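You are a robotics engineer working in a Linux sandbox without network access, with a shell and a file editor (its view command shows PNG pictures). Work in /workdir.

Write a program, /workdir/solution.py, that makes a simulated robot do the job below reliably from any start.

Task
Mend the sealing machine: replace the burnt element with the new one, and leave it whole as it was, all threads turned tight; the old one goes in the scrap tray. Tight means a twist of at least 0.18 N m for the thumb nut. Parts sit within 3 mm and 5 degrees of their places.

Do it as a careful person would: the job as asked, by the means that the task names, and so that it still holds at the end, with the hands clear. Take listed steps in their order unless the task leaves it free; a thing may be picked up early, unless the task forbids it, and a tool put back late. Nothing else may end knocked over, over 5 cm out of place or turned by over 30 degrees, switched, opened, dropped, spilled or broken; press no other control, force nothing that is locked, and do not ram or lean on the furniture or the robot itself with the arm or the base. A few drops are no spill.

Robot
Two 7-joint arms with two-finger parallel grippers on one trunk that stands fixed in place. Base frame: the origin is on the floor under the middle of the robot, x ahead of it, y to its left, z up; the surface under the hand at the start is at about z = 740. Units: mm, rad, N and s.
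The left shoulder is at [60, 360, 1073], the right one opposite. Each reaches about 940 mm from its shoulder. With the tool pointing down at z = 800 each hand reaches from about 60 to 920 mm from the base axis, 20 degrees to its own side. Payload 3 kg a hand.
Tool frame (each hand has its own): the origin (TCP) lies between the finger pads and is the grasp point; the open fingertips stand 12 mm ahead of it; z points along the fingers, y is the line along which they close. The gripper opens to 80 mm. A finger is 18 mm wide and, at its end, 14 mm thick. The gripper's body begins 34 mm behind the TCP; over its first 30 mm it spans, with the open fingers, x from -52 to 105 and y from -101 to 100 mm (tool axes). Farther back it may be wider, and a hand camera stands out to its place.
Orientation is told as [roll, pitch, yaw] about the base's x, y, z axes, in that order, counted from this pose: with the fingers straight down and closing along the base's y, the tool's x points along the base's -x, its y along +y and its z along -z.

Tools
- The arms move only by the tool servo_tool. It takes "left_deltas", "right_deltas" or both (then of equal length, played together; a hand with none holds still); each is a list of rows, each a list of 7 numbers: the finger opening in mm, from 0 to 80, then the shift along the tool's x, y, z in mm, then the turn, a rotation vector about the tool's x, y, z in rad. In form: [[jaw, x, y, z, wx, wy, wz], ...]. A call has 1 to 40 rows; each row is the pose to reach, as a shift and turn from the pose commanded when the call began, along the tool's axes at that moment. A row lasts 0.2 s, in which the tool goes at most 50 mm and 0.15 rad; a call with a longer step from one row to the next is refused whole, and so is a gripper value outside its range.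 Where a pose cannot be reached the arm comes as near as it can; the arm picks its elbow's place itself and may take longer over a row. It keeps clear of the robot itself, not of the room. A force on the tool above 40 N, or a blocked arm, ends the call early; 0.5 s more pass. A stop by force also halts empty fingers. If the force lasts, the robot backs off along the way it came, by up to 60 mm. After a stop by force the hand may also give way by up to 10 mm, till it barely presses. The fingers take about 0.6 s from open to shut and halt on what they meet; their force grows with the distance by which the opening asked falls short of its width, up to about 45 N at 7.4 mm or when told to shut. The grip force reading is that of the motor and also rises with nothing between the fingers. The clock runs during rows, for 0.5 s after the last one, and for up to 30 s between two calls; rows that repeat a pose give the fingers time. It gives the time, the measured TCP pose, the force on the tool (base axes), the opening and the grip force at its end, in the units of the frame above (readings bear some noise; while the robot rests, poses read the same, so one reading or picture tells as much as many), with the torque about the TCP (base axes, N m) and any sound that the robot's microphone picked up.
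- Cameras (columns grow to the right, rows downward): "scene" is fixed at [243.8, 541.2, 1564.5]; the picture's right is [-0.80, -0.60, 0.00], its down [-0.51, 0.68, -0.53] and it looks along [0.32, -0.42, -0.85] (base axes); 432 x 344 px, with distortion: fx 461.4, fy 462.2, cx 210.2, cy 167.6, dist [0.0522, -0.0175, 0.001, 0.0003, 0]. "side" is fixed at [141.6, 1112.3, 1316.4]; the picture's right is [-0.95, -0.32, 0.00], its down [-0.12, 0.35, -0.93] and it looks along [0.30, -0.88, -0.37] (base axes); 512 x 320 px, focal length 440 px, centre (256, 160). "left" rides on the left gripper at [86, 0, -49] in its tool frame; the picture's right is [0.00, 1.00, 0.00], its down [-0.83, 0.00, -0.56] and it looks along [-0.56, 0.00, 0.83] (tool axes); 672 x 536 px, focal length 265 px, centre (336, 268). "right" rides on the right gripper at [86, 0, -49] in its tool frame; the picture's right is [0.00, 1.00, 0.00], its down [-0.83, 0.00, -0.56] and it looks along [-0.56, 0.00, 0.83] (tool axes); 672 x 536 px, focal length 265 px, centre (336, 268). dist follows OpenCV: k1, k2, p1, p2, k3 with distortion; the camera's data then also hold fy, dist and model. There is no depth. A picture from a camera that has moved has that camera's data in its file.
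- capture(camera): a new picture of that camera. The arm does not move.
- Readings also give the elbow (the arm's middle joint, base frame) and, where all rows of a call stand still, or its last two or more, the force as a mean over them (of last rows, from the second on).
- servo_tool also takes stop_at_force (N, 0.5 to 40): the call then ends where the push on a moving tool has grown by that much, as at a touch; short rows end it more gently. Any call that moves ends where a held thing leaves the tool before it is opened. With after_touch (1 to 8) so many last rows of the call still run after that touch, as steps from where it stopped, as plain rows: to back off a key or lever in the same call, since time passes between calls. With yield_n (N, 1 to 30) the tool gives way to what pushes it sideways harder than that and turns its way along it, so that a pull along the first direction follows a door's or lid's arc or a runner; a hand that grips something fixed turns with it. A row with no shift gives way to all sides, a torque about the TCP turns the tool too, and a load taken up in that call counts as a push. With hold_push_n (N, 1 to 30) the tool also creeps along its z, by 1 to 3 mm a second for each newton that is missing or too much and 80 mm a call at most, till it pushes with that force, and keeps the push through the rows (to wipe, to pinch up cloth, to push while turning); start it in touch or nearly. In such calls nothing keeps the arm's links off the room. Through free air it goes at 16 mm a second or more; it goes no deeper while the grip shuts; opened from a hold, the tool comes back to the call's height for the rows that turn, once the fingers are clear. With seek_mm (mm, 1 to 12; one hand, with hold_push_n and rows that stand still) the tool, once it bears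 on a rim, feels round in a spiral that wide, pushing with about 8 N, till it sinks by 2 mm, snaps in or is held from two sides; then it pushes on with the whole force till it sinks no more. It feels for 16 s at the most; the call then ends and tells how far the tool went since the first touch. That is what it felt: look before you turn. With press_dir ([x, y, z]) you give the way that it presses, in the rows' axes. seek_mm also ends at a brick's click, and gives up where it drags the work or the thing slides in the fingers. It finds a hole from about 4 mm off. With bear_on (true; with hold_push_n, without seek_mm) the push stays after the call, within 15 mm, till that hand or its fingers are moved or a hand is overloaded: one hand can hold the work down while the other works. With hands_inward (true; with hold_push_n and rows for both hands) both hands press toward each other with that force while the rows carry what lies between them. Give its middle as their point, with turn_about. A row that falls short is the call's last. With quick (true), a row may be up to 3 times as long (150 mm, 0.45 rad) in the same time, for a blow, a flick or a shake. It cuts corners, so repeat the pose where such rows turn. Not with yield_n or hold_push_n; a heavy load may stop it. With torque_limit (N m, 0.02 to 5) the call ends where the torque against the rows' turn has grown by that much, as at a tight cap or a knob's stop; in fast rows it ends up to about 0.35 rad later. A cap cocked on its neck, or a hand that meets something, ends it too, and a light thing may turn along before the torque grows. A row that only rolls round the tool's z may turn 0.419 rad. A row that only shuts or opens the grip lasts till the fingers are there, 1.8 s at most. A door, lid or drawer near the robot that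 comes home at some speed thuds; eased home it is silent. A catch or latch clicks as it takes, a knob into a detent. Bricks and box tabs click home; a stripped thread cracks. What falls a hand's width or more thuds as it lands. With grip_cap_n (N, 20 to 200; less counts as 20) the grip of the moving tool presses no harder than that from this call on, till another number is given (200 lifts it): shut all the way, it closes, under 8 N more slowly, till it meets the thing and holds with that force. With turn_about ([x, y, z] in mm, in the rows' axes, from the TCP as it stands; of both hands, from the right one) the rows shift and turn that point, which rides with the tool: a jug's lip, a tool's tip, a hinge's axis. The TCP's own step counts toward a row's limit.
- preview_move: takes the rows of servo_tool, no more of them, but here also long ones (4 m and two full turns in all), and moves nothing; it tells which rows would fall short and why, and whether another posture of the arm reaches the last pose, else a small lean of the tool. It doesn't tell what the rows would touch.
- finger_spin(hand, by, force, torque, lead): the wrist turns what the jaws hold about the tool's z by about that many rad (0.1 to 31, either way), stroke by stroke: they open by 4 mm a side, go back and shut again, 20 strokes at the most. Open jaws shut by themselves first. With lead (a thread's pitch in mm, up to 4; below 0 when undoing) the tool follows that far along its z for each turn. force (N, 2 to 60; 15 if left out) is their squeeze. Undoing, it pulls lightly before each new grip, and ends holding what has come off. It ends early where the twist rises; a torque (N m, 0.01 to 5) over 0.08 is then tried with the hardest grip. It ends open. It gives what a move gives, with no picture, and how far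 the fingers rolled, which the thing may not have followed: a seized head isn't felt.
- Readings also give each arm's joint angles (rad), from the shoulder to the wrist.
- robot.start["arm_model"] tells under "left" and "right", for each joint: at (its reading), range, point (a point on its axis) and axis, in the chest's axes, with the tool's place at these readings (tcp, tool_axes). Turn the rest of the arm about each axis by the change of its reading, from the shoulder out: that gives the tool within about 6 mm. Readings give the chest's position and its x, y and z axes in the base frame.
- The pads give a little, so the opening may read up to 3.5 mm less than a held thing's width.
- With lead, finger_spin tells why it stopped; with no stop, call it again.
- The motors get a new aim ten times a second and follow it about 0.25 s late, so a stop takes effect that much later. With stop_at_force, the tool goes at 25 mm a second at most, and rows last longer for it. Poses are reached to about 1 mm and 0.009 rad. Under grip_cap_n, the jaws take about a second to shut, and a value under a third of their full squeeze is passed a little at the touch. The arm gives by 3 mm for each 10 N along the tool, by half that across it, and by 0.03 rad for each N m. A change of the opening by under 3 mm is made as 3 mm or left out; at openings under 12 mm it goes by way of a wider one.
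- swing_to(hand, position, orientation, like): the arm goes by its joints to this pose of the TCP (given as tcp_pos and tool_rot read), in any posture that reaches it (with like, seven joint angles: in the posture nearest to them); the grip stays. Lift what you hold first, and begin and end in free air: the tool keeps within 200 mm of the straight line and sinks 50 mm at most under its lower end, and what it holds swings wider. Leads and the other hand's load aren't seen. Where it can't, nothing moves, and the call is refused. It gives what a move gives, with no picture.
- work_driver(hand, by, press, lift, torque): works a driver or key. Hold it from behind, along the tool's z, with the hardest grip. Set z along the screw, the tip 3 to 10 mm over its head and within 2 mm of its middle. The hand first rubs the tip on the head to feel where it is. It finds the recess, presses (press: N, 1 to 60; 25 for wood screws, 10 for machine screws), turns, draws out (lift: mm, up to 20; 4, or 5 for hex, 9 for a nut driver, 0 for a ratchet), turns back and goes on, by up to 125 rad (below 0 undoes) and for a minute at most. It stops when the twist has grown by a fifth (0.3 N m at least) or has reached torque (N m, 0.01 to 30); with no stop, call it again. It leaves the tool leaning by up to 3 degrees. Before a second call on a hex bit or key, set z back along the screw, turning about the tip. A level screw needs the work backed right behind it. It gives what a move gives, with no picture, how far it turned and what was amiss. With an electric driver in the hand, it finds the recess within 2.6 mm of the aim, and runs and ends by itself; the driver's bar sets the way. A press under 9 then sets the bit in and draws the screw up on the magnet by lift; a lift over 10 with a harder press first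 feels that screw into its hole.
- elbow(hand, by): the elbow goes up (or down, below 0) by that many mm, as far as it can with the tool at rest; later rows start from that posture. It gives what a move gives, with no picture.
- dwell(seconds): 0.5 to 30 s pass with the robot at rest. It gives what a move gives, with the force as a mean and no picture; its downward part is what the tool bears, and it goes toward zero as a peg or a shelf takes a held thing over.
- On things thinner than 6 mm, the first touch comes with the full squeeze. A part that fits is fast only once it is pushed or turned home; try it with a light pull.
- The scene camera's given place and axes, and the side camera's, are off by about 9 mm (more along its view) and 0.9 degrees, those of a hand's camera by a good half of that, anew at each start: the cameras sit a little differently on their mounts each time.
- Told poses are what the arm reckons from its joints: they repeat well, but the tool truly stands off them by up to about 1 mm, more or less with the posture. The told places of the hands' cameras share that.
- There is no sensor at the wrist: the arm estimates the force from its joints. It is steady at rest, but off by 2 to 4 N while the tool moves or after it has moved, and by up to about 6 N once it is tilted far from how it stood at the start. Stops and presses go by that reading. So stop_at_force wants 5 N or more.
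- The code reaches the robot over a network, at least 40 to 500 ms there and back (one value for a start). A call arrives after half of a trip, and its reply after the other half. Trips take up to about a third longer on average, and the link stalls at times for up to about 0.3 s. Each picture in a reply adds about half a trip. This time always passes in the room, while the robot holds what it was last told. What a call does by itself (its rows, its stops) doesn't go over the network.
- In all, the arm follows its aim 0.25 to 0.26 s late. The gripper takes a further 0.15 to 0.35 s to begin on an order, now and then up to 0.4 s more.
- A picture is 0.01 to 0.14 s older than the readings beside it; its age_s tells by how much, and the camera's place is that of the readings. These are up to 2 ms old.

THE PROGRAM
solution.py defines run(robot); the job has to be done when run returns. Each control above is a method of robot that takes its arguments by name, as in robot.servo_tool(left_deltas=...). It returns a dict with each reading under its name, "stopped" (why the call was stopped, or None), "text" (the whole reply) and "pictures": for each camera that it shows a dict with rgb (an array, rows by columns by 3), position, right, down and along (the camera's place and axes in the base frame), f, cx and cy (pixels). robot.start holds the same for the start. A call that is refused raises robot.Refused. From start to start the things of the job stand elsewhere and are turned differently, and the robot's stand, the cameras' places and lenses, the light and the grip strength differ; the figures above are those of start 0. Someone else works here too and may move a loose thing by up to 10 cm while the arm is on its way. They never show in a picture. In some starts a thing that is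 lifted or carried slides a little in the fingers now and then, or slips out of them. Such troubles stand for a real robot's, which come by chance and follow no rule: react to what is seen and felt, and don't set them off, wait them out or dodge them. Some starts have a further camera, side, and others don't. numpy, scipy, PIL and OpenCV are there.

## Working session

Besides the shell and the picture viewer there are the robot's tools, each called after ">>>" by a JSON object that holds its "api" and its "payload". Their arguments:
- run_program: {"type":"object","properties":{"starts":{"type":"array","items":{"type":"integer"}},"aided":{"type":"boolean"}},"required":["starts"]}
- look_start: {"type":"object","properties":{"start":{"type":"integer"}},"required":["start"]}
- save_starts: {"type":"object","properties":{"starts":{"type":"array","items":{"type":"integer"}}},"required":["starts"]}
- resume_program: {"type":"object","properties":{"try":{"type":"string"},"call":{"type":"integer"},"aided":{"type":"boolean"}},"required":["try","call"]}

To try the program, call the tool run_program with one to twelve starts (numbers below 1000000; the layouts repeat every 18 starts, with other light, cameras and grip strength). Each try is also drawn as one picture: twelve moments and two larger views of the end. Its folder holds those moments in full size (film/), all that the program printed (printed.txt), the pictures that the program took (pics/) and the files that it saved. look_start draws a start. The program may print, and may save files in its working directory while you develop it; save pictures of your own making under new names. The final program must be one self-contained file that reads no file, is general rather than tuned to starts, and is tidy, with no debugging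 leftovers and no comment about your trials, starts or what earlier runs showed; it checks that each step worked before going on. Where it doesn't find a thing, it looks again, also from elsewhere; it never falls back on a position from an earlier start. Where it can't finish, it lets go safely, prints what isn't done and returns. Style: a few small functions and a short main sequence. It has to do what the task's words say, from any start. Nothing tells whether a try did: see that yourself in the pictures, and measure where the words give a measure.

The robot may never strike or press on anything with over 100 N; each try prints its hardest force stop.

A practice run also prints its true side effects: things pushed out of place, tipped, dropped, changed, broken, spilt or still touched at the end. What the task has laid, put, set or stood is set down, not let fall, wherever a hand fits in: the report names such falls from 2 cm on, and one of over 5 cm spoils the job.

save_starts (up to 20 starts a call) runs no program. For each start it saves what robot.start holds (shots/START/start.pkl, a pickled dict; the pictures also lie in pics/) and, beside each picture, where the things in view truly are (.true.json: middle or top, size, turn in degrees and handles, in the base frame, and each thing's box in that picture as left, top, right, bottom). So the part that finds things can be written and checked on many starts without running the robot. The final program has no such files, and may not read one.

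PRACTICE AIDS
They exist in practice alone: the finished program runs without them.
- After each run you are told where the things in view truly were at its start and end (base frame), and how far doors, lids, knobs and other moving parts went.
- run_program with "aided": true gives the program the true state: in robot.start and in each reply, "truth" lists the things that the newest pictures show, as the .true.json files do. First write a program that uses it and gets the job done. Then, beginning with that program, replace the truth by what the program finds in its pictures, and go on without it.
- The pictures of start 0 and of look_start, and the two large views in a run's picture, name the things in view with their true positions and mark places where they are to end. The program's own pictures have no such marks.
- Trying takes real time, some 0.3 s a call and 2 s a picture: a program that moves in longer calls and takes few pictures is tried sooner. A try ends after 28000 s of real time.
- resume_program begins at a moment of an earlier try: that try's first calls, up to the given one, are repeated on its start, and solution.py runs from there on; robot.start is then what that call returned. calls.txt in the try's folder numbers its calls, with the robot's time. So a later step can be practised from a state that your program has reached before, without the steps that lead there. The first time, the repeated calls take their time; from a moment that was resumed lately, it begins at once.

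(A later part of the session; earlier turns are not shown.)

```bash
cd /workdir && cat src/2_*.py src/3_*.py
```

```text
# ---------------------------------------------------------------- shapes

class Solid:
    """A convex body: its faces hide things, and its edges can be matched to a picture."""

    def __init__(self, points):
        hull = ConvexHull(points)
        self.faces = np.unique(hull.equations.round(4), axis=0)
        face, corner = np.nonzero(hull.neighbors > np.arange(len(hull.neighbors))[:, None])
        normals = hull.equations[np.c_[face, hull.neighbors[face, corner]], :3]
        ends = hull.points[hull.simplices[face[:, None], (corner[:, None] + [1, 2]) % 3]]
        bend = (normals[:, 0] * normals[:, 1]).sum(1)
        real = bend < 0.9999
        self.ends, self.normals, self.sharp = ends[real], normals[real], bend[real] < 0.5

    def edges(self, eye):
        """End points of the outline and the sharp edges, as seen from eye."""
        facing = (self.normals * (eye - self.ends[:, :1])).sum(2) > 0
        return self.ends[np.where(self.sharp, facing.any(1), facing.sum(1) == 1)]

    def hides(self, points, eye):
        start = points @ self.faces[:, :3].T + self.faces[:, 3] + 0.25
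        slope = (eye - points) @ self.faces[:, :3].T + 1e-9
        enter = np.where(slope < 0, -start / slope, 0).max(1, initial=0)
        leave = np.where(slope > 0, -start / slope, 1).min(1, initial=1)
        return enter < leave


def block(x, y, z, radius=0):
    """A box with rounded edges. x, y and z are ranges; a single number means both ways."""
    spans = [sorted(s) if np.ndim(s) else (-s, s) for s in (x, y, z)]
    corners = np.array(list(product(*[(low + radius, high - radius) for low, high in spans])))
    turn = np.arange(16) * np.pi / 8
    ring = np.c_[np.cos(turn), np.sin(turn), 0 * turn] * radius
    ball = np.vstack([np.roll(ring, k, axis=1) for k in range(3)])
    return Solid((corners[:, None] + ball).reshape(-1, 3))


def disc(x, radius, z):
    """An upright cylinder; a very thin one serves as the rim of a hole."""
    turn = np.arange(24) * np.pi / 12
    return Solid([(x + radius * np.cos(a), radius * np.sin(a), h) for a in turn for h in z])


def fingers(width):
    """Generous outlines of a gripper, in its hand's frame."""
    solids = [block((-33, 52), 101, (37, 90))]
    for side in (1, -1):
        for rings in ((-12.5, -1, 15), (8, -1, 17)), ((8, 6, 17), (22, 15, 28), (45, 0, 28)):
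            solids.append(Solid([(x, side * (width / 2 + y), z) for x in (-11, 11)
                                 for z, *span in rings for y in span]))
    return solids


def underside(width):
    """Points all over the underside of a gripper and its camera, in its hand's frame."""
    patches = [((-34, 34), (-101, 101), 35), ((-105, -34), (-25, 25), 35)]
    for side, (*span, z) in product((1, -1), ((0, 14, -12), (14, 17, 2), (17, 28, 14))):
        patches.append(((-9, 9), side * (width / 2 + np.array(span)), z))
    return np.array([point for *spans, z in patches for point in
                     product(*[np.linspace(*span, int(np.ptp(span) / 7) + 2) for span in spans], [z])])


BOTH = (1, -1)
PRONG = (4.3, 36.3), (4.3, 47.2), (9.2, 52.8), (13.7, 52.8), (13.7, 36.3)
MACHINE = ([block((-145, 184.6), 39.8, (-48.6, 0), 4.9), block(102, 9.1, (0.2, 0.25)),
            block((-115, 35), (-40.2, -40.15), (-43.3, -8.9))]
           + [block((149.3, 176.7), (20 * s, 25.8 * s), (0, 36.3)) for s in BOTH]
           + [Solid([(163 + x * end, y * s, z) for x, z in PRONG for y in (20, 25.8)])
              for s in BOTH for end in BOTH]
           + [disc(117 * s, 3, (0, 17)) for s in BOTH] + [disc(92 * s, 1.9, (0, 9)) for s in BOTH])
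ELEMENT = ([block(84, 6.9, (0, 8.9))] + [disc(92 * s, 7.4, (0, 4.2)) for s in BOTH]
           + [disc(92 * s, 2.5, (4.2, 4.25)) for s in BOTH])
COVER = [block(80, 10.4, (1.5, 12.4))] + [block(80, (10.4 * s, 19 * s), (0, 1.5)) for s in BOTH]
FRAME = [solid for s in BOTH for solid in (
    block((102.3 * s, 133 * s), 24, (0, 2.5)), block(102.3, (11.6 * s, 24 * s), (0, 2.5)),
    block(95, (21.7 * s, 24 * s), (2.5, 10.1)), disc(117 * s, 3.85, (2.5, 2.55)))]
NUT = [disc(0, 12.75, (0, 12)), disc(0, 3.3, (12, 12.05))]
ARM = [block((-178.4, 126), 16.2, (13.4, 35.2), 2.6), block((70.7, 151.7), 20.5, (22.8, 45.4), 6.7),
       block((-166, -160), 30, (24, 30), 2.9)]
TRAY = [block(124.5, 49.5, (24.45, 24.5)), block(121, 46, (1.95, 2))]


# Colours are tests on a = log(red / green) and b = log(blue / green), both counted from the
# table's, and on the log of the brightness against the surroundings.
COLOURS = {
    "blue": lambda a, b, light: b - a > 0.25,
    "blue and black": lambda a, b, light: (b - a > 0.25) | (light < -0.6),
    "red": lambda a, b, light: a > 0.6,
    "orange": lambda a, b, light: (b < -0.4) & (a > 0.15) & (a < 0.6),
    "brass": lambda a, b, light: (b < -0.55) & (a < 0.6),
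    "white": lambda a, b, light: (light > 0.1) & (np.hypot(a, b) < 0.2),
    "dark": lambda a, b, light: (light < -0.1) & (np.hypot(a - 0.14, b + 0.15) < 0.2),
    "steel": lambda a, b, light: (np.abs(light) > 0.07) & (np.hypot(a, b) < 0.15),
}


class Thing:
    """Something that stands free or is borne by a carrier: a hand, or the machine."""

    def __init__(self, name, solids, colour, height=TABLE, symmetry=2):
        self.name, self.solids, self.colour = name, solids, COLOURS[colour]
        self.height, self.symmetry = height, symmetry
        corners = np.vstack([solid.ends.reshape(-1, 3) for solid in solids])
        self.low, self.high = corners.min(0), corners.max(0)
        self.carrier = self.offset = None

    @property
    def pose(self):
        return self.offset if self.carrier is None else self.carrier.pose @ self.offset

    def put(self, place, carrier=None):
        self.carrier = carrier
        self.offset = place if carrier is None else inv(carrier.pose) @ place

    def turns(self):
        """The turns after which it looks the same."""
        return np.array([pose(yaw=2 * np.pi * k / self.symmetry) for k in range(self.symmetry)])

    def nearest(self, place):
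        """Of the poses that look like place, the one that is turned most like its present one."""
        before = place if self.offset is None else self.pose
        return max(place @ self.turns(), key=lambda turned: turned[:, 0] @ before[:, 0])

    def apart(self, one, other):
        """How far its ends lie apart in two poses."""
        if self.symmetry > 2:
            return norm((one - other)[:3, 3])
        return norm(apply(one - other, [[self.low[0], 0, 0], [self.high[0], 0, 0]]), axis=1).max()

    def covers(self, points, margin=0):
        """Which points lie within its outline as seen from above."""
        local = apply(inv(level(self.pose)), points)[..., :2]
        return ((local > self.low[:2] - margin) & (local < self.high[:2] + margin)).all(-1)

    def relief(self, points):
        """The height of its top over points, or 0 where it does not cover them."""
        local, heights = apply(inv(level(self.pose)), points)[..., :2], np.zeros(points.shape[:-1])
        for solid in self.solids:
            low, high = np.percentile(solid.ends, [0, 100], axis=(0, 1))
            heights[((local > low[:2]) & (local < high[:2])).all(-1)] = self.pose[2, 3] + high[2]
        return heights


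class Part(Thing):
    """A part of the machine.

    seat is its pose on the machine, and entry how far above that it is clear of everything.
    grip is the hand's pose on it, width the opening at which the fingers meet it.
    """

    def __init__(self, name, solids, colour, hand, seat, entry, grip, width, squeeze=200, **more):
        super().__init__(name, solids, colour, **more)
        self.hand, self.seat, self.entry = hand, seat, entry
        self.grip, self.width, self.squeeze = grip, width, squeeze
        self.astray = False

# ---------------------------------------------------------------- pictures

CELL = 3
GRID = np.mgrid[150:990:CELL, -780:870:CELL, 0:1.0][..., 0].transpose(1, 2, 0)


def told_pose(picture):
    matrix = pose(*picture["position"])
    axes = np.c_[picture["right"], picture["down"], picture["along"]]
    matrix[:3, :3] = Rotation.from_matrix(axes).as_matrix()
    return matrix


class View:
    """One picture of a hand's camera."""

    def __init__(self, picture, hand):
        self.rgb, self.hand = picture["rgb"], hand
        self.focal, self.centre = picture["f"], np.array([picture["cx"], picture["cy"]])
        self.told = told_pose(picture)
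        self.gripper = hand.pose, fingers(hand.width)
        shade = cv2.GaussianBlur(12 * np.sqrt(self.rgb.astype("f4") + 4), (0, 0), 0.7)
        self.slopes = [cv2.Sobel(shade, -1, *d) / 8 for d in ((1, 0), (0, 1))]

    @property
    def camera(self):
        return self.told @ self.hand.mount

    def project(self, points):
        """Pixels of points in the base frame, their depths, and whether they are in the picture."""
        local = apply(inv(self.camera), points)
        depth = np.maximum(local[..., 2], 1)
        pixels = self.centre + self.focal * local[..., :2] / depth[..., None]
        inside = (depth > 15) & (np.abs(pixels - self.centre) < self.centre - 3).all(-1)
        return pixels, depth, inside

    def hidden(self, points, bodies):
        """Which points lie behind the gripper or behind bodies, a list of (pose, solids)."""
        hidden = np.zeros(len(points), bool)
        for place, solids in [self.gripper, *bodies]:
            local, eye = apply(inv(place), points), apply(inv(place), self.camera[:3, 3])
            for solid in solids:
                hidden[~hidden] = solid.hides(local[~hidden], eye)
        return hidden

    def from_above(self, z):
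        """Colours a, b and log brightness on the GRID at height z, and which cells are seen."""
        points = GRID + [0, 0, z]
        pixels, _, seen = self.project(points)
        seen[seen] = ~self.hidden(points[seen], [])
        red, green, blue = np.log(sample(cv2.blur(self.rgb, (2, 2)), pixels + 0.5) + 3.0).transpose(2, 0, 1)
        return red - green - self.hand.cast[0], blue - green - self.hand.cast[1], green, seen

    def outline(self, bodies, others):
        """Points every few pixels along the visible edges of bodies, and the edges' directions."""
        eye = self.camera[:3, 3]
        ends = np.vstack([apply(place, solid.edges(apply(inv(place), eye)))
                          for place, solids in bodies for solid in solids])
        counts = np.ceil(norm(ends[:, 1] - ends[:, 0], axis=1) / 0.7).astype(int)
        steps = np.repeat((ends[:, 1] - ends[:, 0]) / counts[:, None], counts, axis=0)
        number = np.arange(len(steps)) - np.repeat(np.cumsum(counts) - counts, counts)
        points = np.repeat(ends[:, 0], counts, axis=0) + (number[:, None] + 0.5) * steps
        pixels, _, inside = self.project(points)
        run = np.cumsum(norm(self.project(points + steps)[0] - pixels, axis=1) * inside)
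        keep = np.diff(run // 4, prepend=0) > 0
        keep[keep] = ~self.hidden(points[keep], [*bodies, *others])
        return points[keep], steps[keep]

    def probe(self, origin, points, steps, reach):
        """Edge strength across the outline, reach pixels both ways in steps of a half, and the
        pixels by which each outline point moves for each coordinate of the pose origin."""
        pixels, depth, _ = self.project(points)
        plane = np.cross(points - self.camera[:3, 3], steps)
        plane /= norm(plane @ self.camera[:3, :2], axis=1, keepdims=True) + 1e-9
        across = plane @ self.camera[:3, :2]
        shift = plane @ origin[:3, :3] * (self.focal / depth)[:, None]
        motion = np.c_[shift, np.cross(apply(inv(origin), points), shift)[:, ::-1]]
        line = pixels[:, None] + np.arange(-2 * reach, 2 * reach + 1)[:, None] / 2 * across[:, None]
        along = across[:, None, ::-1] * [1, -1]
        gx, gy = [sum(sample(slope, line + k * along) for k in (-1.2, 0, 1.2)) / 3
                  for slope in self.slopes]
        nx, ny = across.T[..., None, None]
        strength = norm(gx * nx + gy * ny, axis=2) - 0.7 * norm(gy * nx - gx * ny, axis=2)
        return ndimage.white_tophat(np.maximum(strength, 0), (1, 15)), motion


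def sample(image, pixels):
    return cv2.remap(image, pixels.astype("f4"), None, cv2.INTER_CUBIC)


def best_guess(strength, motion, spread):
    """The change of pose within spread that lays the most of the outline on edges."""
    middle = strength.shape[1] // 2
    blur = np.median(norm(motion * spread, axis=1)) / 6
    merit = ndimage.gaussian_filter1d(strength / (strength + 6), max(blur, 0.8), axis=1)
    scaled = motion * (spread + 1e-6)
    leverage = (scaled @ inv(scaled.T @ scaled + 10 * np.eye(6)) * scaled).sum(1)
    leverage = np.minimum(leverage, 8 * leverage.mean())
    some = RANDOM.choice(len(motion), 400, p=leverage / leverage.sum())
    guesses = RANDOM.uniform(-1, 1, (2500, 6)) * spread
    index = np.clip(2 * motion[some] @ guesses.T + middle + 0.5, 0, 2 * middle).astype(int)
    return guesses[np.take_along_axis(merit[some], index, 1).sum(0).argmax()]


def nearest_edges(strength):
    """For each outline point, the offset in pixels of the likeliest edge, and trust in it."""
    offsets = (np.arange(strength.shape[1]) - strength.shape[1] // 2)[1:-1] / 2
    left, top, right = strength[:, :-2], strength[:, 1:-1], strength[:, 2:]
    peaks = np.where((top > left) & (top >= right), top, 0)
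    best = np.arange(len(top)), (np.sqrt(peaks) * np.exp(-(offsets / 2.5) ** 2)).argmax(1)
    fine = (left - right)[best] / np.minimum((left - 2 * top + right)[best], -1e-6) / 4
    return offsets[best[1]] + np.clip(fine, -0.5, 0.5), np.clip((peaks[best] - 0.7) / 3, 0, 1)


def adjustment(strength, motion, spread, drift, width):
    """The small change of pose that lays the outline on the edges within about width pixels, and
    how well each point then lies on one. drift is the change that was made before."""
    offsets, trust = nearest_edges(strength)
    change = np.zeros(6)
    for _ in range(6):
        weight = trust / (1 + ((offsets - motion @ change) / width) ** 2) ** 2 / 4
        change = np.linalg.solve(motion.T * weight @ motion + np.diag(spread ** -2),
                                 motion.T @ (weight * offsets) - drift / spread ** 2)
    return change, trust * np.exp(-(offsets - motion @ change) ** 4)


def fit(views, guess, pieces, spread, others=()):
    """Refine the pose of pieces, a list of (offset, solids), that is known to within spread.

    Returns the pose, and the share of the outline that lies on edges.
    """
    spread, place = np.array(spread, float), guess
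    for reach, scale in (36, 1), (20, 0.5), (30, np.eye(6)[0]), (10, 0.2), (4, 1.5), (4, 0.8), (4, 0.5):
        bodies = [(place @ offset, solids) for offset, solids in pieces]
        outlines = [(view, *view.outline(bodies, others)) for view in views]
        probes = [view.probe(place, points, steps, reach) for view, points, steps in outlines if len(points) > 11]
        if not probes:
            return guess, 0
        strength, motion = map(np.vstack, zip(*probes))
        if reach > 4:
            change = best_guess(strength, motion, spread * scale)
        else:
            change, hits = adjustment(strength, motion, spread, coords(inv(guess) @ place), scale)
        place = place @ pose(*change)
    say = motion[:, :2] ** 2 + 0.015 * (motion[:, :2] ** 2).mean()
    return place, np.sqrt(np.prod(hits @ say / say.sum(0)))


def candidates(view, thing, height, count=3):
    """Rough poses at which patches of the thing's colour and size lie at this height."""
    middle, half = (thing.low + thing.high)[:2] / 2, (thing.high - thing.low)[:2] / 2
    patches = np.ones(GRID.shape[:2], "f4")
    bottom, top = np.percentile(thing.solids[0].ends[..., 2], [0, 100])
    for z in (bottom, top) if top - bottom > 20 else (top,):
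        a, b, light, seen = view.from_above(height + z)
        contrast = ndimage.white_tophat(light, 17) - ndimage.black_tophat(light, 17)
        mask = ndimage.binary_closing(thing.colour(a, b, contrast) & seen, iterations=int(half[1] / 5))
        patches *= ndimage.binary_fill_holes(mask)
    steps = np.arange(-int(norm(half) / CELL) - 5, int(norm(half) / CELL) + 6) * CELL
    stencil = np.dstack([*np.meshgrid(steps, steps, indexing="ij"), np.zeros((len(steps),) * 2)])
    yaws = np.arange(0, np.pi, 0.05) if thing.symmetry < 3 else [0]
    scores = []
    for yaw in yaws:
        beyond = (np.abs(apply(pose(yaw=-yaw), stencil)[..., :2]) - half).max(-1)
        inner, rim = beyond < 0, (beyond >= 0) & (beyond < 12)
        scores.append(cv2.filter2D(patches, -1, (inner / inner.sum() - rim / rim.sum()).astype("f4")))
    score, turn = np.max(scores, 0), np.argmax(scores, 0)
    for _ in range(count):
        cell = np.unravel_index(score.argmax(), score.shape)
        if score[cell] < 0.2:
            return
        for flip in (0, np.pi) if thing.symmetry == 1 else (0,):
            yield pose(*GRID[cell][:2], height, yaws[turn[cell]] - flip) @ pose(*-middle)
        score[norm(GRID - GRID[cell], axis=2) < 30] = 0
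```

```bash
cd /workdir && cat src/4_*.py src/5_*.py
```

```text
# ---------------------------------------------------------------- hands

CARRY = 900
TO_TOOL = np.array([-1, 1, -1, -1, 1, -1])
STROKE = 1.1


class Hand:
    """One arm with its gripper and camera.

    mount is the camera's true pose against its told one, cast the table's colour in it.
    """

    def __init__(self, robot, name, side):
        self.robot, self.name, self.side = robot, name, side
        self.home, self.front = pose(386, 340 * side, 1110), pose(430, 25 + 275 * side, CARRY)
        self.jaw, self.mount, self.cast = 80, np.eye(4), np.zeros(2)
        self.read(robot.start)
        self.bracket = inv(self.pose) @ told_pose(robot.start["pictures"][name])

    def read(self, reply):
        self.pose = pose(*reply[self.name + "_tcp_pos"], *reply[self.name + "_tool_rot"][::-1])
        self.width = reply[self.name + "_width"]
        self.joints = np.array(reply[self.name + "_joint angles"])

    def look(self):
        picture = self.robot.capture(camera=self.name)["pictures"][self.name]
        self.pose = told_pose(picture) @ inv(self.bracket)
        return View(picture, self)

    def posture(self, poses):
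        """Distance from the shoulder, the yaw that suits the wrist best, and the turn from that."""
        x, y = poses[..., 0, 3] - 60, poses[..., 1, 3] - 360 * self.side
        easy = np.arctan2(y, x) - self.side * np.pi / 4
        return np.hypot(x, y), easy, wrap(np.arctan2(poses[..., 1, 0], poses[..., 0, 0]) - easy)

    def slack(self, poses):
        """How far, roughly in mm, poses lie within the arm's range."""
        reach, _, turn = self.posture(poses)
        return np.minimum(240 - np.abs(reach - 540), 100 * (2.75 - np.abs(turn)))

    def unwound(self, place):
        """The coordinates of a pose, with the yaw as the wrist has to count it."""
        values, (_, easy, turn) = coords(place), self.posture(place)
        values[3] = easy + np.clip(turn, -2.8, 2.8)
        return values

    def play(self, steps, jaws=None, **options):
        """Go through poses that are counted from the present one. Tells why it stopped, if so."""
        jaws = jaws or [self.jaw] * len(steps)
        shifts = [np.r_[s[:3, 3], Rotation.from_matrix(s[:3, :3]).as_rotvec()] for s in steps]
        options[self.name + "_deltas"] = np.c_[jaws, shifts * TO_TOOL].tolist()
        reply = self.robot.servo_tool(**options)
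        self.jaw = jaws[-1]
        self.read(reply)
        if "left the tool" in str(reply["stopped"]):
            raise Trouble(f"a part slipped out of the {self.name} hand")
        return reply["stopped"]

    def path(self, goal, pace):
        """Poses on the straight way to goal, pace mm apart."""
        start, end = self.unwound(self.pose), self.unwound(goal)
        count = int(min(37, max(norm((end - start)[:3]) / pace, norm((end - start)[3:]) / 0.135))) + 1
        return np.array([pose(*values) for values in np.linspace(start, end, count + 1)[1:]])

    def move(self, goal, pace=45, **stops):
        """Go straight to goal, by pace mm a row. Only a move with stops may end short of it."""
        path = inv(self.pose) @ self.path(goal, pace)
        stopped = self.play([*path, path[-1], path[-1]], **stops)
        if not stops and (stopped or norm((self.pose - goal)[:3, 3]) > 15):
            raise Trouble(f"the {self.name} hand did not get through")
        if goal[2, 3] > CARRY - 5 and abs(self.joints[2]) > 0.22:
            self.straighten()
        return stopped

    def straighten(self):
        """Turns of the hand twist the upper arm; left so, the elbow would swing out sideways."""
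        like = self.joints * [1, 1, 0, 1, 0, 1, 1] + self.joints[2] * np.eye(7)[0]
        values = coords(self.pose).tolist()
        self.read(self.robot.swing_to(hand=self.name, position=values[:3], orientation=values[:2:-1],
                                      like=like.tolist()))

    def rise(self, by, pace=15, **stops):
        return self.move(pose(z=by) @ self.pose, pace, **stops)

    def travel(self, goal):
        """Go to a goal in free air. Low ways that are long or turn much lead by the front."""
        if self.pose[2, 3] < CARRY - 15:
            self.rise(CARRY - self.pose[2, 3])
        start, end = self.unwound(self.pose), self.unwound(goal)
        if norm((end - start)[:2]) > 160 or abs(end[3] - start[3]) > 0.7:
            for values in start, end:
                if values[2] < 1000:
                    self.move(self.front @ pose(yaw=values[3]))
        self.move(goal)

    def settle(self, goal, span):
        """Correct place and yaw, till points span mm ahead and behind lie as close as they can."""
        for tolerance in np.arange(0.35, 1.3, 0.08):
            x, y, _, yaw = coords(inv(level(self.pose)) @ level(goal))[:4]
            if np.hypot(x, abs(y) + abs(yaw) * span) < tolerance:
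                return
            self.move(level(self.pose) @ pose(x, y, 0, yaw) @ inv(level(self.pose)) @ self.pose)

    def feel_in(self):
        """Press down lightly and feel round, till what is held sinks into its place."""
        self.play([np.eye(4)] * 2, hold_push_n=8, seek_mm=3)

    def grip(self, opening, squeeze=200):
        self.play([np.eye(4)] * 2, [opening] * 2, grip_cap_n=squeeze)

    def twirl(self, middle, turns, width):
        """Turn a nut anticlockwise, in short strokes to both sides of the pose middle."""
        strokes, sweep = round(abs(turns) * 2 * np.pi / STROKE), np.sign(turns) * STROKE
        stroke = [pose(yaw=-sweep * k / 3) for k in (0, 1, 2, 3, 3, 2, 1, 0)]
        self.grip(width + 8)
        self.move(middle @ pose(yaw=sweep / 2))
        self.settle(middle @ pose(yaw=sweep / 2), 0)
        for done in range(0, strokes, 5):
            count = min(5, strokes - done)
            if self.play(stroke * count, ([width + 8] * 4 + [0] * 4) * count, grip_cap_n=200):
                raise Trouble("the fingers were stopped at the nut")
            if abs(self.width - width) > 4:
                raise Trouble("the nut is not between the fingers")

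    def wrench(self, torque):
        """Give a nut a last short turn and let go. Tells whether the twist rose to torque."""
        reply = self.robot.finger_spin(hand=self.name, by=0.7, force=45, torque=torque, lead=1)
        self.read(reply)
        self.jaw = self.width
        return "twist" in str(reply["stopped"])


# ---------------------------------------------------------------- the table

def table_colour(view):
    a, b, _, seen = view.from_above(TABLE)
    middle = seen & (np.abs(GRID[..., :2] - [600, 0]) < [150, 550]).all(-1)
    return view.hand.cast + [np.median(a[middle]), np.median(b[middle])]


def clearance(blocked, poses, low, high):
    """For each pose, how far a rectangle in its frame keeps from the blocked cells of the GRID."""
    distance = ndimage.distance_transform_edt(~blocked) - ndimage.distance_transform_edt(blocked)
    sides = [np.linspace(low[k], high[k], int((high[k] - low[k]) / 12) + 2) for k in (0, 1)]
    points = poses[:, :2] @ np.array(list(product(*sides, [0], [1]))).T
    cells = (points.transpose(1, 0, 2) - GRID[0, 0, :2, None, None]) / CELL
    return CELL * ndimage.map_coordinates(distance, cells, order=0).min(1)


class Chart:
    """Where a view shows the table bare, and where it shows something unknown standing."""

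    def __init__(self, view, things):
        a, b, light, seen = view.from_above(TABLE)
        tint = np.hypot(cv2.blur(a, (3, 3)), cv2.blur(b, (3, 3)))
        plain = seen & (tint < 0.08) & (ndimage.gaussian_gradient_magnitude(light, 1) < 0.04)
        areas, _ = ndimage.label(ndimage.binary_opening(plain, iterations=2))
        self.bare = areas == np.bincount(areas[areas > 0]).argmax()
        self.things = things
        boxes = [(t.pose, [block(*np.c_[t.low - 25, t.high + 25])]) for t in things]
        known = seen & view.hidden((GRID + [0, 0, TABLE]).reshape(-1, 3), boxes).reshape(seen.shape)
        ahead = self.bare & (np.abs(GRID[..., 1] - view.hand.front[1, 3]) < 100)
        self.edge = np.percentile(GRID[ahead if ahead.any() else self.bare][:, 0], 0.5)
        unknown = ~self.bare & ~known & (GRID[..., 0] > self.edge + 20)
        self.unknown = ndimage.binary_opening(unknown, iterations=3)

    def room(self, hand, poses):
        """How much room the gripper and its camera have in each of these poses."""
        tall = self.unknown.copy()
        for thing in self.things:
            if thing.carrier is not hand and thing.pose[2, 3] + thing.high[2] > poses[0, 2, 3] + 29:
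                tall |= thing.covers(GRID)
        return np.minimum.reduce([clearance(tall, poses, (-33, -101), (52, 101)),
                                  clearance(tall, poses, (-105, -25), (-33, 25)), hand.slack(poses)])

    def headroom(self, poses, opening):
        """How far the gripper stays above all else in each of these poses."""
        tops = [thing.relief(GRID) for thing in self.things if not getattr(thing, "astray", False)]
        relief = ndimage.grey_dilation(np.max([*tops, TABLE + 60 * self.unknown], 0), 2)
        points = poses[:, :3, :3] @ underside(opening).T + poses[:, :3, 3:]
        cells = (points[:, :2].transpose(1, 0, 2) - GRID[0, 0, :2, None, None]) / CELL
        return (points[:, 2] - ndimage.map_coordinates(relief, cells, order=0, cval=TABLE)).min(1)

    def lets_through(self, part, poses):
        """Whether the hand can carry part through these poses, high above the known things."""
        return min(self.room(part.hand, poses).min(),
                   clearance(self.unknown, poses @ part.offset, part.low, part.high).min()) > 20

    def free_grip(self, part):
        """A pose and an opening with which the hand gets at part, however that lies."""
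        middle, choices = pose(z=part.grip[2, 3]), []
        reach = {1: 15, 2: 0.7 * part.solids[0].ends[..., 0].max() if part.width < 40 else 60}.get(part.symmetry, 0)
        turns = part.turns() if part.symmetry > 1 else [np.eye(4), HALF_TURN]
        for turn, x in product(turns, np.unique(np.linspace(-reach, reach, 5))):
            spot = part.pose @ turn @ pose(x) @ middle
            *place, pitch, roll = coords(spot)
            for lean, share, lift in product((0, 0.3, -0.3, 0.55, -0.55), (1, 0.7, 0.4, 0), (0, 2, 4, 7)):
                cost = abs(x) / 20 + 8 * abs(lean) + 25 * abs(roll) * (1 - share) + lift
                if lift < part.high[2] - part.grip[2, 3] + 9:
                    choices.append((cost, pose(*place, pitch + lean, roll * share) @ pose(z=lift)))
        costs, poses = map(np.array, zip(*choices))
        for opening in part.width + 20, part.width + 12, part.width + 6:
            free = (self.headroom(poses, opening) > 0.5) & (part.hand.slack(poses) > -40)
            if free.any():
                costs = costs + np.abs(part.hand.posture(poses)[2]) - self.headroom(poses, opening + 10).clip(-2, 0)
                return poses[free][costs[free].argmin()], opening
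        raise Trouble(f"the fingers cannot get at the {part.name}")

    def free_place(self, part):
        """A pose on the bare table at which part can be laid down and picked up again."""
        hand, taken = part.hand, ~self.bare
        for thing in self.things:
            taken |= thing.covers(GRID) & (thing is not part)
        draws = RANDOM.uniform([250, 120, TABLE, -np.pi], [820, 760, TABLE, np.pi], (6000, 4))
        places = np.array([pose(*draw) for draw in draws * [1, hand.side, 1, 1]])
        grips = places @ part.grip
        on_the_way = grips.copy()
        on_the_way[:, :3, 3] = 0.7 * grips[:, :3, 3] + 0.3 * hand.front[:3, 3] + [0, 0, CARRY]
        room = np.minimum.reduce([clearance(taken, places, part.low, part.high) - 10,
                                  self.room(hand, grips), self.room(hand, on_the_way)])
        if room.max() < 8:
            raise Trouble(f"there is no room for the {part.name}")
        way = norm((places - hand.front)[:, :2, 3], axis=1)
        turn = np.abs(hand.posture(places)[2]) + norm((places - part.pose)[:, :2, 0], axis=1)
        return places[(np.minimum(room, 28) - 0.04 * way - 2 * turn).argmax()]
```

```bash
cd /workdir && cat -n src/6_*.py
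```

```text
     1	
     2	
     3	# ---------------------------------------------------------------- the job
     4	
     5	BED = 798
     6	THREAD = 6
     7	TIGHT = 0.25
     8	FAINT, SEEN, SURE = 0.3, 0.42, 0.6
     9	ROUGHLY = [20, 20, 10, 0.08, 0.015, 0.015]
    10	LYING = [20, 12, 2, 0.08, 0.015, 0.015]
    11	FALLEN = [12, 10, 10, 0.08, 0.13, 0.3]
    12	CLOSELY = [3, 3, 0.5, 0.02, 0.003, 0.003]
    13	PERCHED = [4, 4, 6, 0.03, 0.06, 0.02]
    14	HELD = [1.5, 0.6, 1, 0.006, 0.012, 0.006]
    15	SLID = [8, 1, 5, 0.01, 0.1, 0.01]
    16	ASKEW = [6, 3, 5, 0.02, 0.2, 0.3]
    17	
    18	
    19	def persist(action, *arguments, tries=8):
    20	    """Call action, and again when it meets with trouble."""
    21	    for left in reversed(range(tries)):
    22	        try:
    23	            return action(*arguments)
    24	        except Trouble as trouble:
    25	            if not left:
    26	                raise
    27	            print(f"Trying again: {trouble}.")
    28	
    29	
    30	class Bench:
    31	    """The two hands, and all that is known of the things before them."""
    32	
    33	    def __init__(self, robot):
    34	        self.hands = left, right = Hand(robot, "left", 1), Hand(robot, "right", -1)
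    35	        self.machine = Thing("machine", MACHINE, "blue", BED, symmetry=1)
    36	        self.tray = Thing("scrap tray", TRAY, "red")
    37	        self.rest = Thing("spares rest", [block(110, 25, (0, 16))], "orange")
    38	        self.arm = Part("press arm", ARM, "blue and black", right, pose(z=13, yaw=np.pi), 30,
    39	                        pose(-5, 0, 25), 32, symmetry=1)
    40	        self.nuts = [Part("thumb nut", NUT, "brass", hand, pose(x, 0, 5 + THREAD, yaw), 10,
    41	                          pose(z=14.5), 24.6, symmetry=8)
    42	                     for hand, x, yaw in ((right, 117, np.pi), (left, -117, 0))]
    43	        self.frame = Part("clamp frame", FRAME, "steel", left, pose(z=2), 19, pose(-28, 0, 14), 47.6)
    44	        self.cover = Part("tape cover", COVER, "orange", left, pose(), 12, pose(z=16), 20.7, 20)
    45	        self.old = Part("burnt element", ELEMENT, "dark", right, HALF_TURN, 14, pose(z=14.5), 13.3, 20)
    46	        self.new = Part("new element", ELEMENT, "white", left, pose(), 14, pose(-12, 0, 14.5), 13.3, 20,
    47	                        height=TABLE + 16)
    48	        self.parts = [self.arm, *self.nuts, self.frame, self.cover, self.old, self.new]
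    49	        for part in self.parts[:-1]:
    50	            part.carrier, part.offset = self.machine, part.seat @ pose(z=-THREAD * (part in self.nuts))
    51	        self.chart = None
    52	
    53	    def known(self):
    54	        return [t for t in (self.machine, self.tray, self.rest, *self.parts) if t.offset is not None]
    55	
    56	    def borne_by(self, carrier):
    57	        return [part for part in self.parts if part.carrier is carrier]
    58	
    59	    def pieces(self, thing):
    60	        """Offsets and solids of thing and of the parts that it bears."""
    61	        return [(np.eye(4), thing.solids)] + [(part.offset, part.solids) for part in self.borne_by(thing)]
    62	
    63	    # ------------------------------------------------------------ finding things
    64	
    65	    def bodies(self, but):
    66	        return [(thing.pose, thing.solids) for thing in self.known() if thing is not but]
    67	
    68	    def spot(self, view, thing):
    69	        """Look for a free-standing thing where it was, and then all over the picture."""
    70	        held = [(part.pose, part.solids) for part in self.borne_by(view.hand)]
    71	        spread, others = (ROUGHLY, held) if thing is self.machine else (LYING, self.bodies(but=thing))
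    72	
    73	        def match(guess):
    74	            return fit([view], guess, self.pieces(thing), spread, others)
    75	
    76	        def likely(guess):
    77	            return thing.offset is None or (norm((guess - thing.pose)[:2, 3]) < 220 and (
    78	                thing is not self.machine or guess[:, 0] @ thing.pose[:, 0] > 0))
    79	
    80	        best = (None, 0) if thing.offset is None else match(thing.pose)
    81	        if best[1] < SURE:
    82	            heights = {thing.height, TABLE} if thing is self.new else {thing.height}
    83	            guesses = [guess for height in heights for guess in candidates(view, thing, height)]
    84	            best = max([best, *map(match, filter(likely, guesses))], key=itemgetter(1))
    85	        if best[1] > SEEN:
    86	            thing.put(thing.nearest(level(best[0], BED) if thing is self.machine else best[0]))
    87	        return best[1] > SEEN
    88	
    89	    def spot_fallen(self, views, part):
    90	        """Look for a part that may lie on other things, or lean on them, or have rolled over."""
    91	        middle, pieces, others = pose(z=part.high[2] / 2), self.pieces(part), self.bodies(but=part)
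    92	        leans = [(0, 0), (0.22, 0), (-0.22, 0), (0, 0.8), (0, -0.8)]
    93	        guesses = [guess @ middle @ pose(0, 0, 0, 0, *lean) @ inv(middle)
    94	                   for view, height in product(views, (TABLE, TABLE + 22, TABLE + 44, BED + 9))
    95	                   for guess in candidates(view, part, height, 2) for lean in leans
    96	                   if norm((guess - part.pose)[:2, 3]) < 260]
    97	        matches = [fit(views, guess, pieces, FALLEN, others) for guess in [part.pose, *guesses]]
    98	        place, quality = max(matches, key=itemgetter(1))
    99	        if quality > SEEN:
   100	            part.put(part.nearest(fit(views, place, pieces, CLOSELY, others)[0]))
   101	        return quality > SEEN
   102	
   103	    def refine(self, view, thing, *spreads):
   104	        """Measure a thing's pose. A later, wider spread counts only where it fits clearly better."""
   105	        found, best = None, FAINT if thing is self.machine else SEEN
   106	        for spread in spreads:
   107	            place, quality = fit([view], thing.pose, self.pieces(thing)[:1], spread, self.bodies(but=thing))
   108	            if quality > best:
   109	                found, best = place, quality + 0.12
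   110	        if found is not None:
   111	            thing.put(level(found, BED) if thing is self.machine else found, thing.carrier)
   112	        return found is not None
   113	
   114	    def measure(self, view, thing):
   115	        if not self.refine(view, thing, *([CLOSELY] if thing is self.machine else [CLOSELY, PERCHED])):
   116	            raise Trouble(f"the {thing.name} is not where it was")
   117	
   118	    def search(self, hand, thing):
   119	        """Look for thing from high up, from one place after another."""
   120	        lookouts = [hand.home, pose(386, 120 * hand.side, 1110), pose(560, 300 * hand.side, 1080),
   121	                    pose(520, 120 * hand.side, 1080, -0.6 * hand.side)]
   122	        for lookout in lookouts[1:] + lookouts[:1] if thing is self.machine else lookouts:
   123	            hand.travel(lookout)
   124	            view = hand.look()
   125	            if self.spot(view, thing):
   126	                return view
   127	        raise Trouble(f"the {thing.name} is not to be seen")
   128	
   129	    def locate(self, hand, thing, stand):
   130	        """Find thing from close by. stand is where the hand looks from, in the thing's frame."""
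   131	        for _ in range(4):
   132	            expected = thing.pose
   133	            hand.travel(level(expected @ stand, CARRY))
   134	            view = hand.look()
   135	            if not self.spot(view, thing):
   136	                self.search(hand, thing)
   137	            elif thing.apart(expected, thing.pose) < 25:
   138	                self.measure(view, thing)
   139	                return view
   140	        raise Trouble(f"the {thing.name} is not seen clearly")
   141	
   142	    def calibrate(self, hand):
   143	        """Find how the camera truly sits, from views of the machine from opposite sides."""
   144	        machine, marks = self.machine, [[117, 0, 0], [-117, 0, 0], [0, 60, 0], [0, -60, 0]]
   145	        views = [self.search(hand, machine)]
   146	        for yaw in np.pi / 2, -np.pi / 2:
   147	            hand.move(machine.pose @ pose(z=127, yaw=yaw))
   148	            views.append(hand.look())
   149	            if not self.spot(views[-1], machine):
   150	                raise Trouble("the machine is not where it was")
   151	
   152	        def mismatch(values):
   153	            mount, place = pose(*values[:6]), machine.pose @ pose(*values[6:8], 0, values[8])
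   154	            gaps = [weight * apply(view.told @ mount @ sight - place, marks).ravel()
   155	                    for view, sight, weight in zip(views, sights, (0.3, 1, 1))]
   156	            return np.r_[np.concatenate(gaps), values[:6] / [20, 20, 20, 0.03, 0.03, 0.03]]
   157	
   158	        for spread in ROUGHLY, [2, 2, 2, 0.01, 0.005, 0.005]:
   159	            sights = [inv(v.camera) @ fit([v], machine.pose, self.pieces(machine), spread)[0] for v in views]
   160	            result = least_squares(mismatch, np.zeros(9), x_scale="jac")
   161	            hand.mount = pose(*result.x[:6])
   162	            machine.put(machine.pose @ pose(*result.x[6:8], 0, result.x[8]))
   163	        if np.abs(result.fun[:-6]).max() > 1.5:
   164	            hand.mount = np.eye(4)
   165	            raise Trouble("the views of the machine do not agree")
   166	
   167	    def survey(self):
   168	        self.withdraw()
   169	        for hand, thing in zip(self.hands, (self.new, self.tray)):
   170	            view = hand.look()
   171	            hand.cast = table_colour(view)
   172	            hand.front[0, 3] = np.clip(Chart(view, []).edge + 110, 420, 560)
   173	            persist(self.calibrate, hand)
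   174	            self.search(hand, thing)
   175	            hand.travel(hand.home)
   176	        self.rest.put(level(self.new.pose, TABLE))
   177	
   178	    # ------------------------------------------------------------ handling parts
   179	
   180	    def withdraw(self):
   181	        """Take the hands that bear no part out of the way, and open them."""
   182	        for hand in self.hands:
   183	            if any(map(self.holds, self.borne_by(hand))):
   184	                continue
   185	            if hand.jaw < hand.width - 2:
   186	                hand.grip(hand.width + 8)
   187	            if norm(hand.pose - hand.home) > 10:
   188	                hand.travel(hand.home)
   189	            if hand.jaw < 80:
   190	                hand.grip(80)
   191	
   192	    def holds(self, part):
   193	        """Whether part is in the fingers. One that has slipped out is to be sought below them."""
   194	        if part.carrier is part.hand and part.hand.width < 5:
   195	            self.lose(part)
   196	        return part.carrier is part.hand
   197	
   198	    def lose(self, part):
   199	        part.put(level(part.pose, TABLE))
   200	        part.astray = True
   201	
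   202	    def grasp_pose(self, part):
   203	        """The hand's pose on a part. A nut is always gripped at the height of its thread's end."""
   204	        grasp = part.pose @ part.grip
   205	        if part.carrier is self.machine:
   206	            return level(grasp, max(grasp[2, 3], BED + (part.seat @ part.grip)[2, 3]))
   207	        return level(grasp)
   208	
   209	    def descend(self, part, grasp, opening):
   210	        """Bring the open fingers from above to grasp, feeling for anything in their way."""
   211	        hand, above = part.hand, grasp @ pose(z=max(38, BED + 24 - grasp[2, 3]))
   212	        hand.jaw = opening
   213	        hand.move(level(above, max(above[2, 3], CARRY - 20)))
   214	        hand.move(above, 20)
   215	        hand.move(grasp, 5, stop_at_force=8)
   216	
   217	    def reach_for(self, part):
   218	        """Bring the open fingers round a part."""
   219	        hand, stand = part.hand, part.grip @ pose(40 * (part in self.nuts))
   220	        if part.carrier is self.machine:
   221	            if not self.refine(self.locate(hand, self.machine, part.seat @ stand), part, CLOSELY, PERCHED):
   222	                self.lose(part)
   223	                raise Trouble(f"the {part.name} is not in its place")
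   224	        else:
   225	            places = part.pose @ part.turns()
   226	            room = np.minimum(self.chart.room(hand, places @ part.grip), 20)
   227	            part.put(places[(room + 15 * (np.arange(len(room)) == 0)).argmax()])
   228	            part.astray = True
   229	            self.locate(hand, part, stand)
   230	            part.astray = False
   231	        self.descend(part, self.grasp_pose(part), part.width + 20)
   232	        self.measure(hand.look(), part)
   233	        if norm((hand.pose - self.grasp_pose(part))[:3, 3]) > 4:
   234	            part.astray = part.carrier is None
   235	            raise Trouble(f"the fingers did not get round the {part.name}")
   236	        hand.settle(self.grasp_pose(part), 40)
   237	
   238	    def lift(self, part, offset):
   239	        """Raise a part that has been gripped, and that lies at offset in the fingers."""
   240	        hand = part.hand
   241	        if not -5 < hand.width - part.width < 8 or hand.rise(3, 1, stop_at_force=18):
   242	            hand.grip(hand.width + 12)
   243	            raise Trouble(f"the {part.name} does not come up")
   244	        part.put(hand.pose @ offset, hand)
   245	        hand.rise(part.entry, 3)
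   246	        hand.rise(CARRY - hand.pose[2, 3], 25)
   247	
   248	    def take(self, part):
   249	        self.reach_for(part)
   250	        if part in self.nuts and part.carrier is self.machine:
   251	            self.unscrew(part)
   252	        else:
   253	            part.hand.grip(0, part.squeeze)
   254	        x, _, z = (inv(part.hand.pose) @ part.pose)[:3, 3]
   255	        self.lift(part, inv(part.grip) if part in self.nuts else pose(x, 0, z))
   256	
   257	    def retrieve(self, part):
   258	        """Pick up a part that has gone astray, and lay it down where it is easy to get at."""
   259	        hand, (x, y) = part.hand, part.pose[:2, 3]
   260	        self.chart.unknown &= ~part.covers(GRID, 25)
   261	        easy, views = hand.posture(part.pose)[1] + hand.side * np.pi / 4, []
   262	        for yaw in easy - 1, easy, easy + 1:
   263	            stands = np.array([pose(x, y, CARRY + 50, yaw) @ pose(-back) for back in (20, 60, 100)])
   264	            hand.travel(stands[np.minimum(self.chart.room(hand, stands), 20).argmax()])
   265	            views.append(hand.look())
   266	        if not self.spot_fallen(views, part):
   267	            self.search(hand, part)
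   268	            raise Trouble(f"the {part.name} was not near by")
   269	        if part.apart(part.nearest(self.machine.pose @ part.seat), part.pose) < 7:
   270	            part.put(max(part.pose @ part.turns(), key=lambda p: p[:, 0] @ (self.machine.pose @ part.seat)[:, 0]), self.machine)
   271	            part.astray = False
   272	            return
   273	        grasp, opening = self.chart.free_grip(part)
   274	        hand.travel(level(grasp, CARRY))
   275	        self.descend(part, grasp, opening)
   276	        hand.grip(0, part.squeeze)
   277	        self.lift(part, inv(grasp) @ part.pose)
   278	        self.refine(hand.look(), part, HELD, ASKEW)
   279	        part.astray = False
   280	        self.set_down(part, self.chart.free_place(part))
   281	
   282	    def set_down(self, part, place, carrier=None):
   283	        """Carry part to place, lower it till it rests there, and let go."""
   284	        hand = part.hand
   285	        place = min(place @ part.turns(), key=lambda p: abs(hand.posture(p @ inv(part.offset))[2])) if part.offset[0, 0] < 0.5 else place
   286	        above = level(place @ inv(part.offset), CARRY)
   287	        (hand.move if self.chart.lets_through(part, hand.path(above, 30)) else hand.travel)(above)
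   288	        for height, spreads in (part.entry + 8, (HELD, SLID)), (part.entry + 2, ()):
   289	            if hand.move(pose(z=height) @ place @ inv(part.offset), 5, stop_at_force=10):
   290	                self.chart.bare &= ~part.covers(GRID, 20)
   291	                raise Trouble(f"something is in the way of the {part.name}")
   292	            if spreads:
   293	                self.refine(hand.look(), part, *spreads)
   294	        hand.settle(place @ inv(part.offset), part.high[0])
   295	        touched = hand.rise((place - part.pose)[2, 3] - 7, 1, stop_at_force=6)
   296	        if carrier and (part.pose - place)[2, 3] > 2.5:
   297	            hand.feel_in()
   298	        if not self.holds(part) or not touched or (part.pose - place)[2, 3] > (2.5 if carrier else 6):
   299	            hand.rise(part.entry, 4)
   300	            raise Trouble(f"the {part.name} does not go down")
   301	        hand.grip(hand.width + 10, part.squeeze)
   302	        part.put(place, carrier)
   303	        if part in self.nuts and carrier:
   304	            self.run_down(part)
   305	        hand.move(hand.pose @ pose(z=30), 10)
   306	
   307	    def unscrew(self, nut):
   308	        """Turn a nut till a light pull lifts it. It stays in the fingers."""
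   309	        hand, middle = nut.hand, self.grasp_pose(nut)
   310	        turns = np.clip((nut.seat - nut.offset)[2, 3], 0, THREAD) + 0.4
   311	        for _ in range(10):
   312	            hand.twirl(middle, turns, nut.width)
   313	            before = hand.pose
   314	            hand.rise(3, 1, stop_at_force=12)
   315	            if (hand.pose - before)[2, 3] > 1.6:
   316	                return
   317	            turns = 0.7
   318	        raise Trouble("a thumb nut does not come off")
   319	
   320	    def run_down(self, nut):
   321	        """Screw a nut down till it all but bears: tightened alone, it would tip the frame up."""
   322	        nut.hand.twirl(self.grasp_pose(nut), 0.5 - THREAD, nut.width)
   323	        nut.hand.grip(nut.width + 8)
   324	        nut.offset = nut.seat @ pose(z=0.5 - THREAD)
   325	
   326	    def check_seat(self, view, part):
   327	        expected = part.offset
   328	        self.measure(view, part)
   329	        if part.apart(expected, part.offset) > 2.8:
   330	            raise Trouble(f"the {part.name} does not sit right")
   331	
   332	    # ------------------------------------------------------------ the steps
   333	
   334	    def prepare(self, part):
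   335	        """Get part to lie well, clear the bench of both hands and chart the table."""
   336	        if self.holds(part):
   337	            self.set_down(part, self.chart.free_place(part))
   338	        if part.astray:
   339	            part.hand.grip(80) if part.hand.pose[2, 3] > CARRY - 5 else self.withdraw()
   340	            self.retrieve(part)
   341	        self.withdraw()
   342	        self.chart = Chart(part.hand.look(), self.known())
   343	
   344	    def park(self, part):
   345	        self.prepare(part)
   346	        if part.carrier is self.machine:
   347	            self.take(part)
   348	            self.set_down(part, self.chart.free_place(part))
   349	            part.hand.rise(CARRY - part.hand.pose[2, 3], 30)
   350	            self.measure(part.hand.look(), part)
   351	
   352	    def scrap(self, part):
   353	        hand, spots = part.hand, np.array([t @ pose(x, 0, 4) for x in (0, 12, -12) for t in self.tray.turns()])
   354	
   355	        def room(grip):
   356	            return np.minimum(self.chart.room(hand, self.tray.pose @ spots @ grip), 30)
   357	
   358	        self.prepare(part)
   359	        part.grip = max((pose(x, 0, 14.5) for x in (0, 30, -30, 65)), key=lambda grip: room(grip).max())
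   360	        self.take(part)
   361	        self.locate(hand, self.tray, spots[room(part.grip).argmax()] @ part.grip)
   362	        self.set_down(part, level(self.tray.pose, TABLE) @ spots[room(part.grip).argmax()])
   363	        self.measure(self.locate(hand, self.tray, inv(self.tray.pose) @ hand.pose), part)
   364	        if not self.tray.covers(apply(part.pose, [part.low, part.high])).all():
   365	            raise Trouble(f"the {part.name} is not in the tray")
   366	
   367	    def refit(self, part):
   368	        hand, stand = part.hand, part.seat @ part.grip @ pose(40 * (part in self.nuts))
   369	        self.prepare(part)
   370	        self.locate(hand, self.machine, stand)
   371	        self.take(part)
   372	        self.set_down(part, self.machine.pose @ part.seat, self.machine)
   373	        self.check_seat(self.locate(hand, self.machine, stand), part)
   374	
   375	    def tighten(self, nut):
   376	        if nut.carrier is not self.machine or (nut.seat - nut.offset)[2, 3] < THREAD - 2.8:
   377	            self.refit(nut)
   378	        self.withdraw()
   379	        self.reach_for(nut)
   380	        hand, middle = nut.hand, self.grasp_pose(nut)
   381	        for _ in range(8):
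   382	            hand.twirl(middle, -0.5, nut.width)
   383	            hand.grip(nut.width + 8)
   384	            hand.move(middle @ pose(yaw=0.4))
   385	            if hand.wrench(TIGHT):
   386	                hand.move(middle)
   387	                nut.offset = pose(z=(nut.seat - nut.offset)[2, 3] - THREAD) @ nut.offset
   388	                return self.check_seat(hand.look(), nut)
   389	        raise Trouble("a thumb nut does not get tight")
   390	
   391	    def finish(self):
   392	        """Put down whatever is still in the fingers, and take the hands away."""
   393	        for part in self.parts:
   394	            if self.holds(part):
   395	                persist(self.prepare, part)
   396	        self.withdraw()
   397	
   398	
   399	def run(robot):
   400	    bench = Bench(robot)
   401	    fittings = [bench.arm, *bench.nuts, bench.frame, bench.cover]
   402	    steps = [(bench.park, part) for part in fittings] + [(bench.scrap, bench.old)]
   403	    steps += [(bench.refit, part) for part in [bench.new, *fittings[:0:-1]]]
   404	    steps += [(bench.tighten, nut) for nut in bench.nuts] + [(bench.refit, bench.arm)]
   405	    try:
   406	        bench.survey()
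   407	        while steps:
   408	            persist(*steps[0])
   409	            steps.pop(0)
   410	    except (Trouble, robot.Refused) as trouble:
   411	        print(f"Stopped: {trouble}. Not done:", ", ".join(f"{s.__name__} the {p.name}" for s, p in steps))
   412	    try:
   413	        bench.finish()
   414	    except (Trouble, robot.Refused) as trouble:
   415	        print(f"The hands are not clear: {trouble}.")
```

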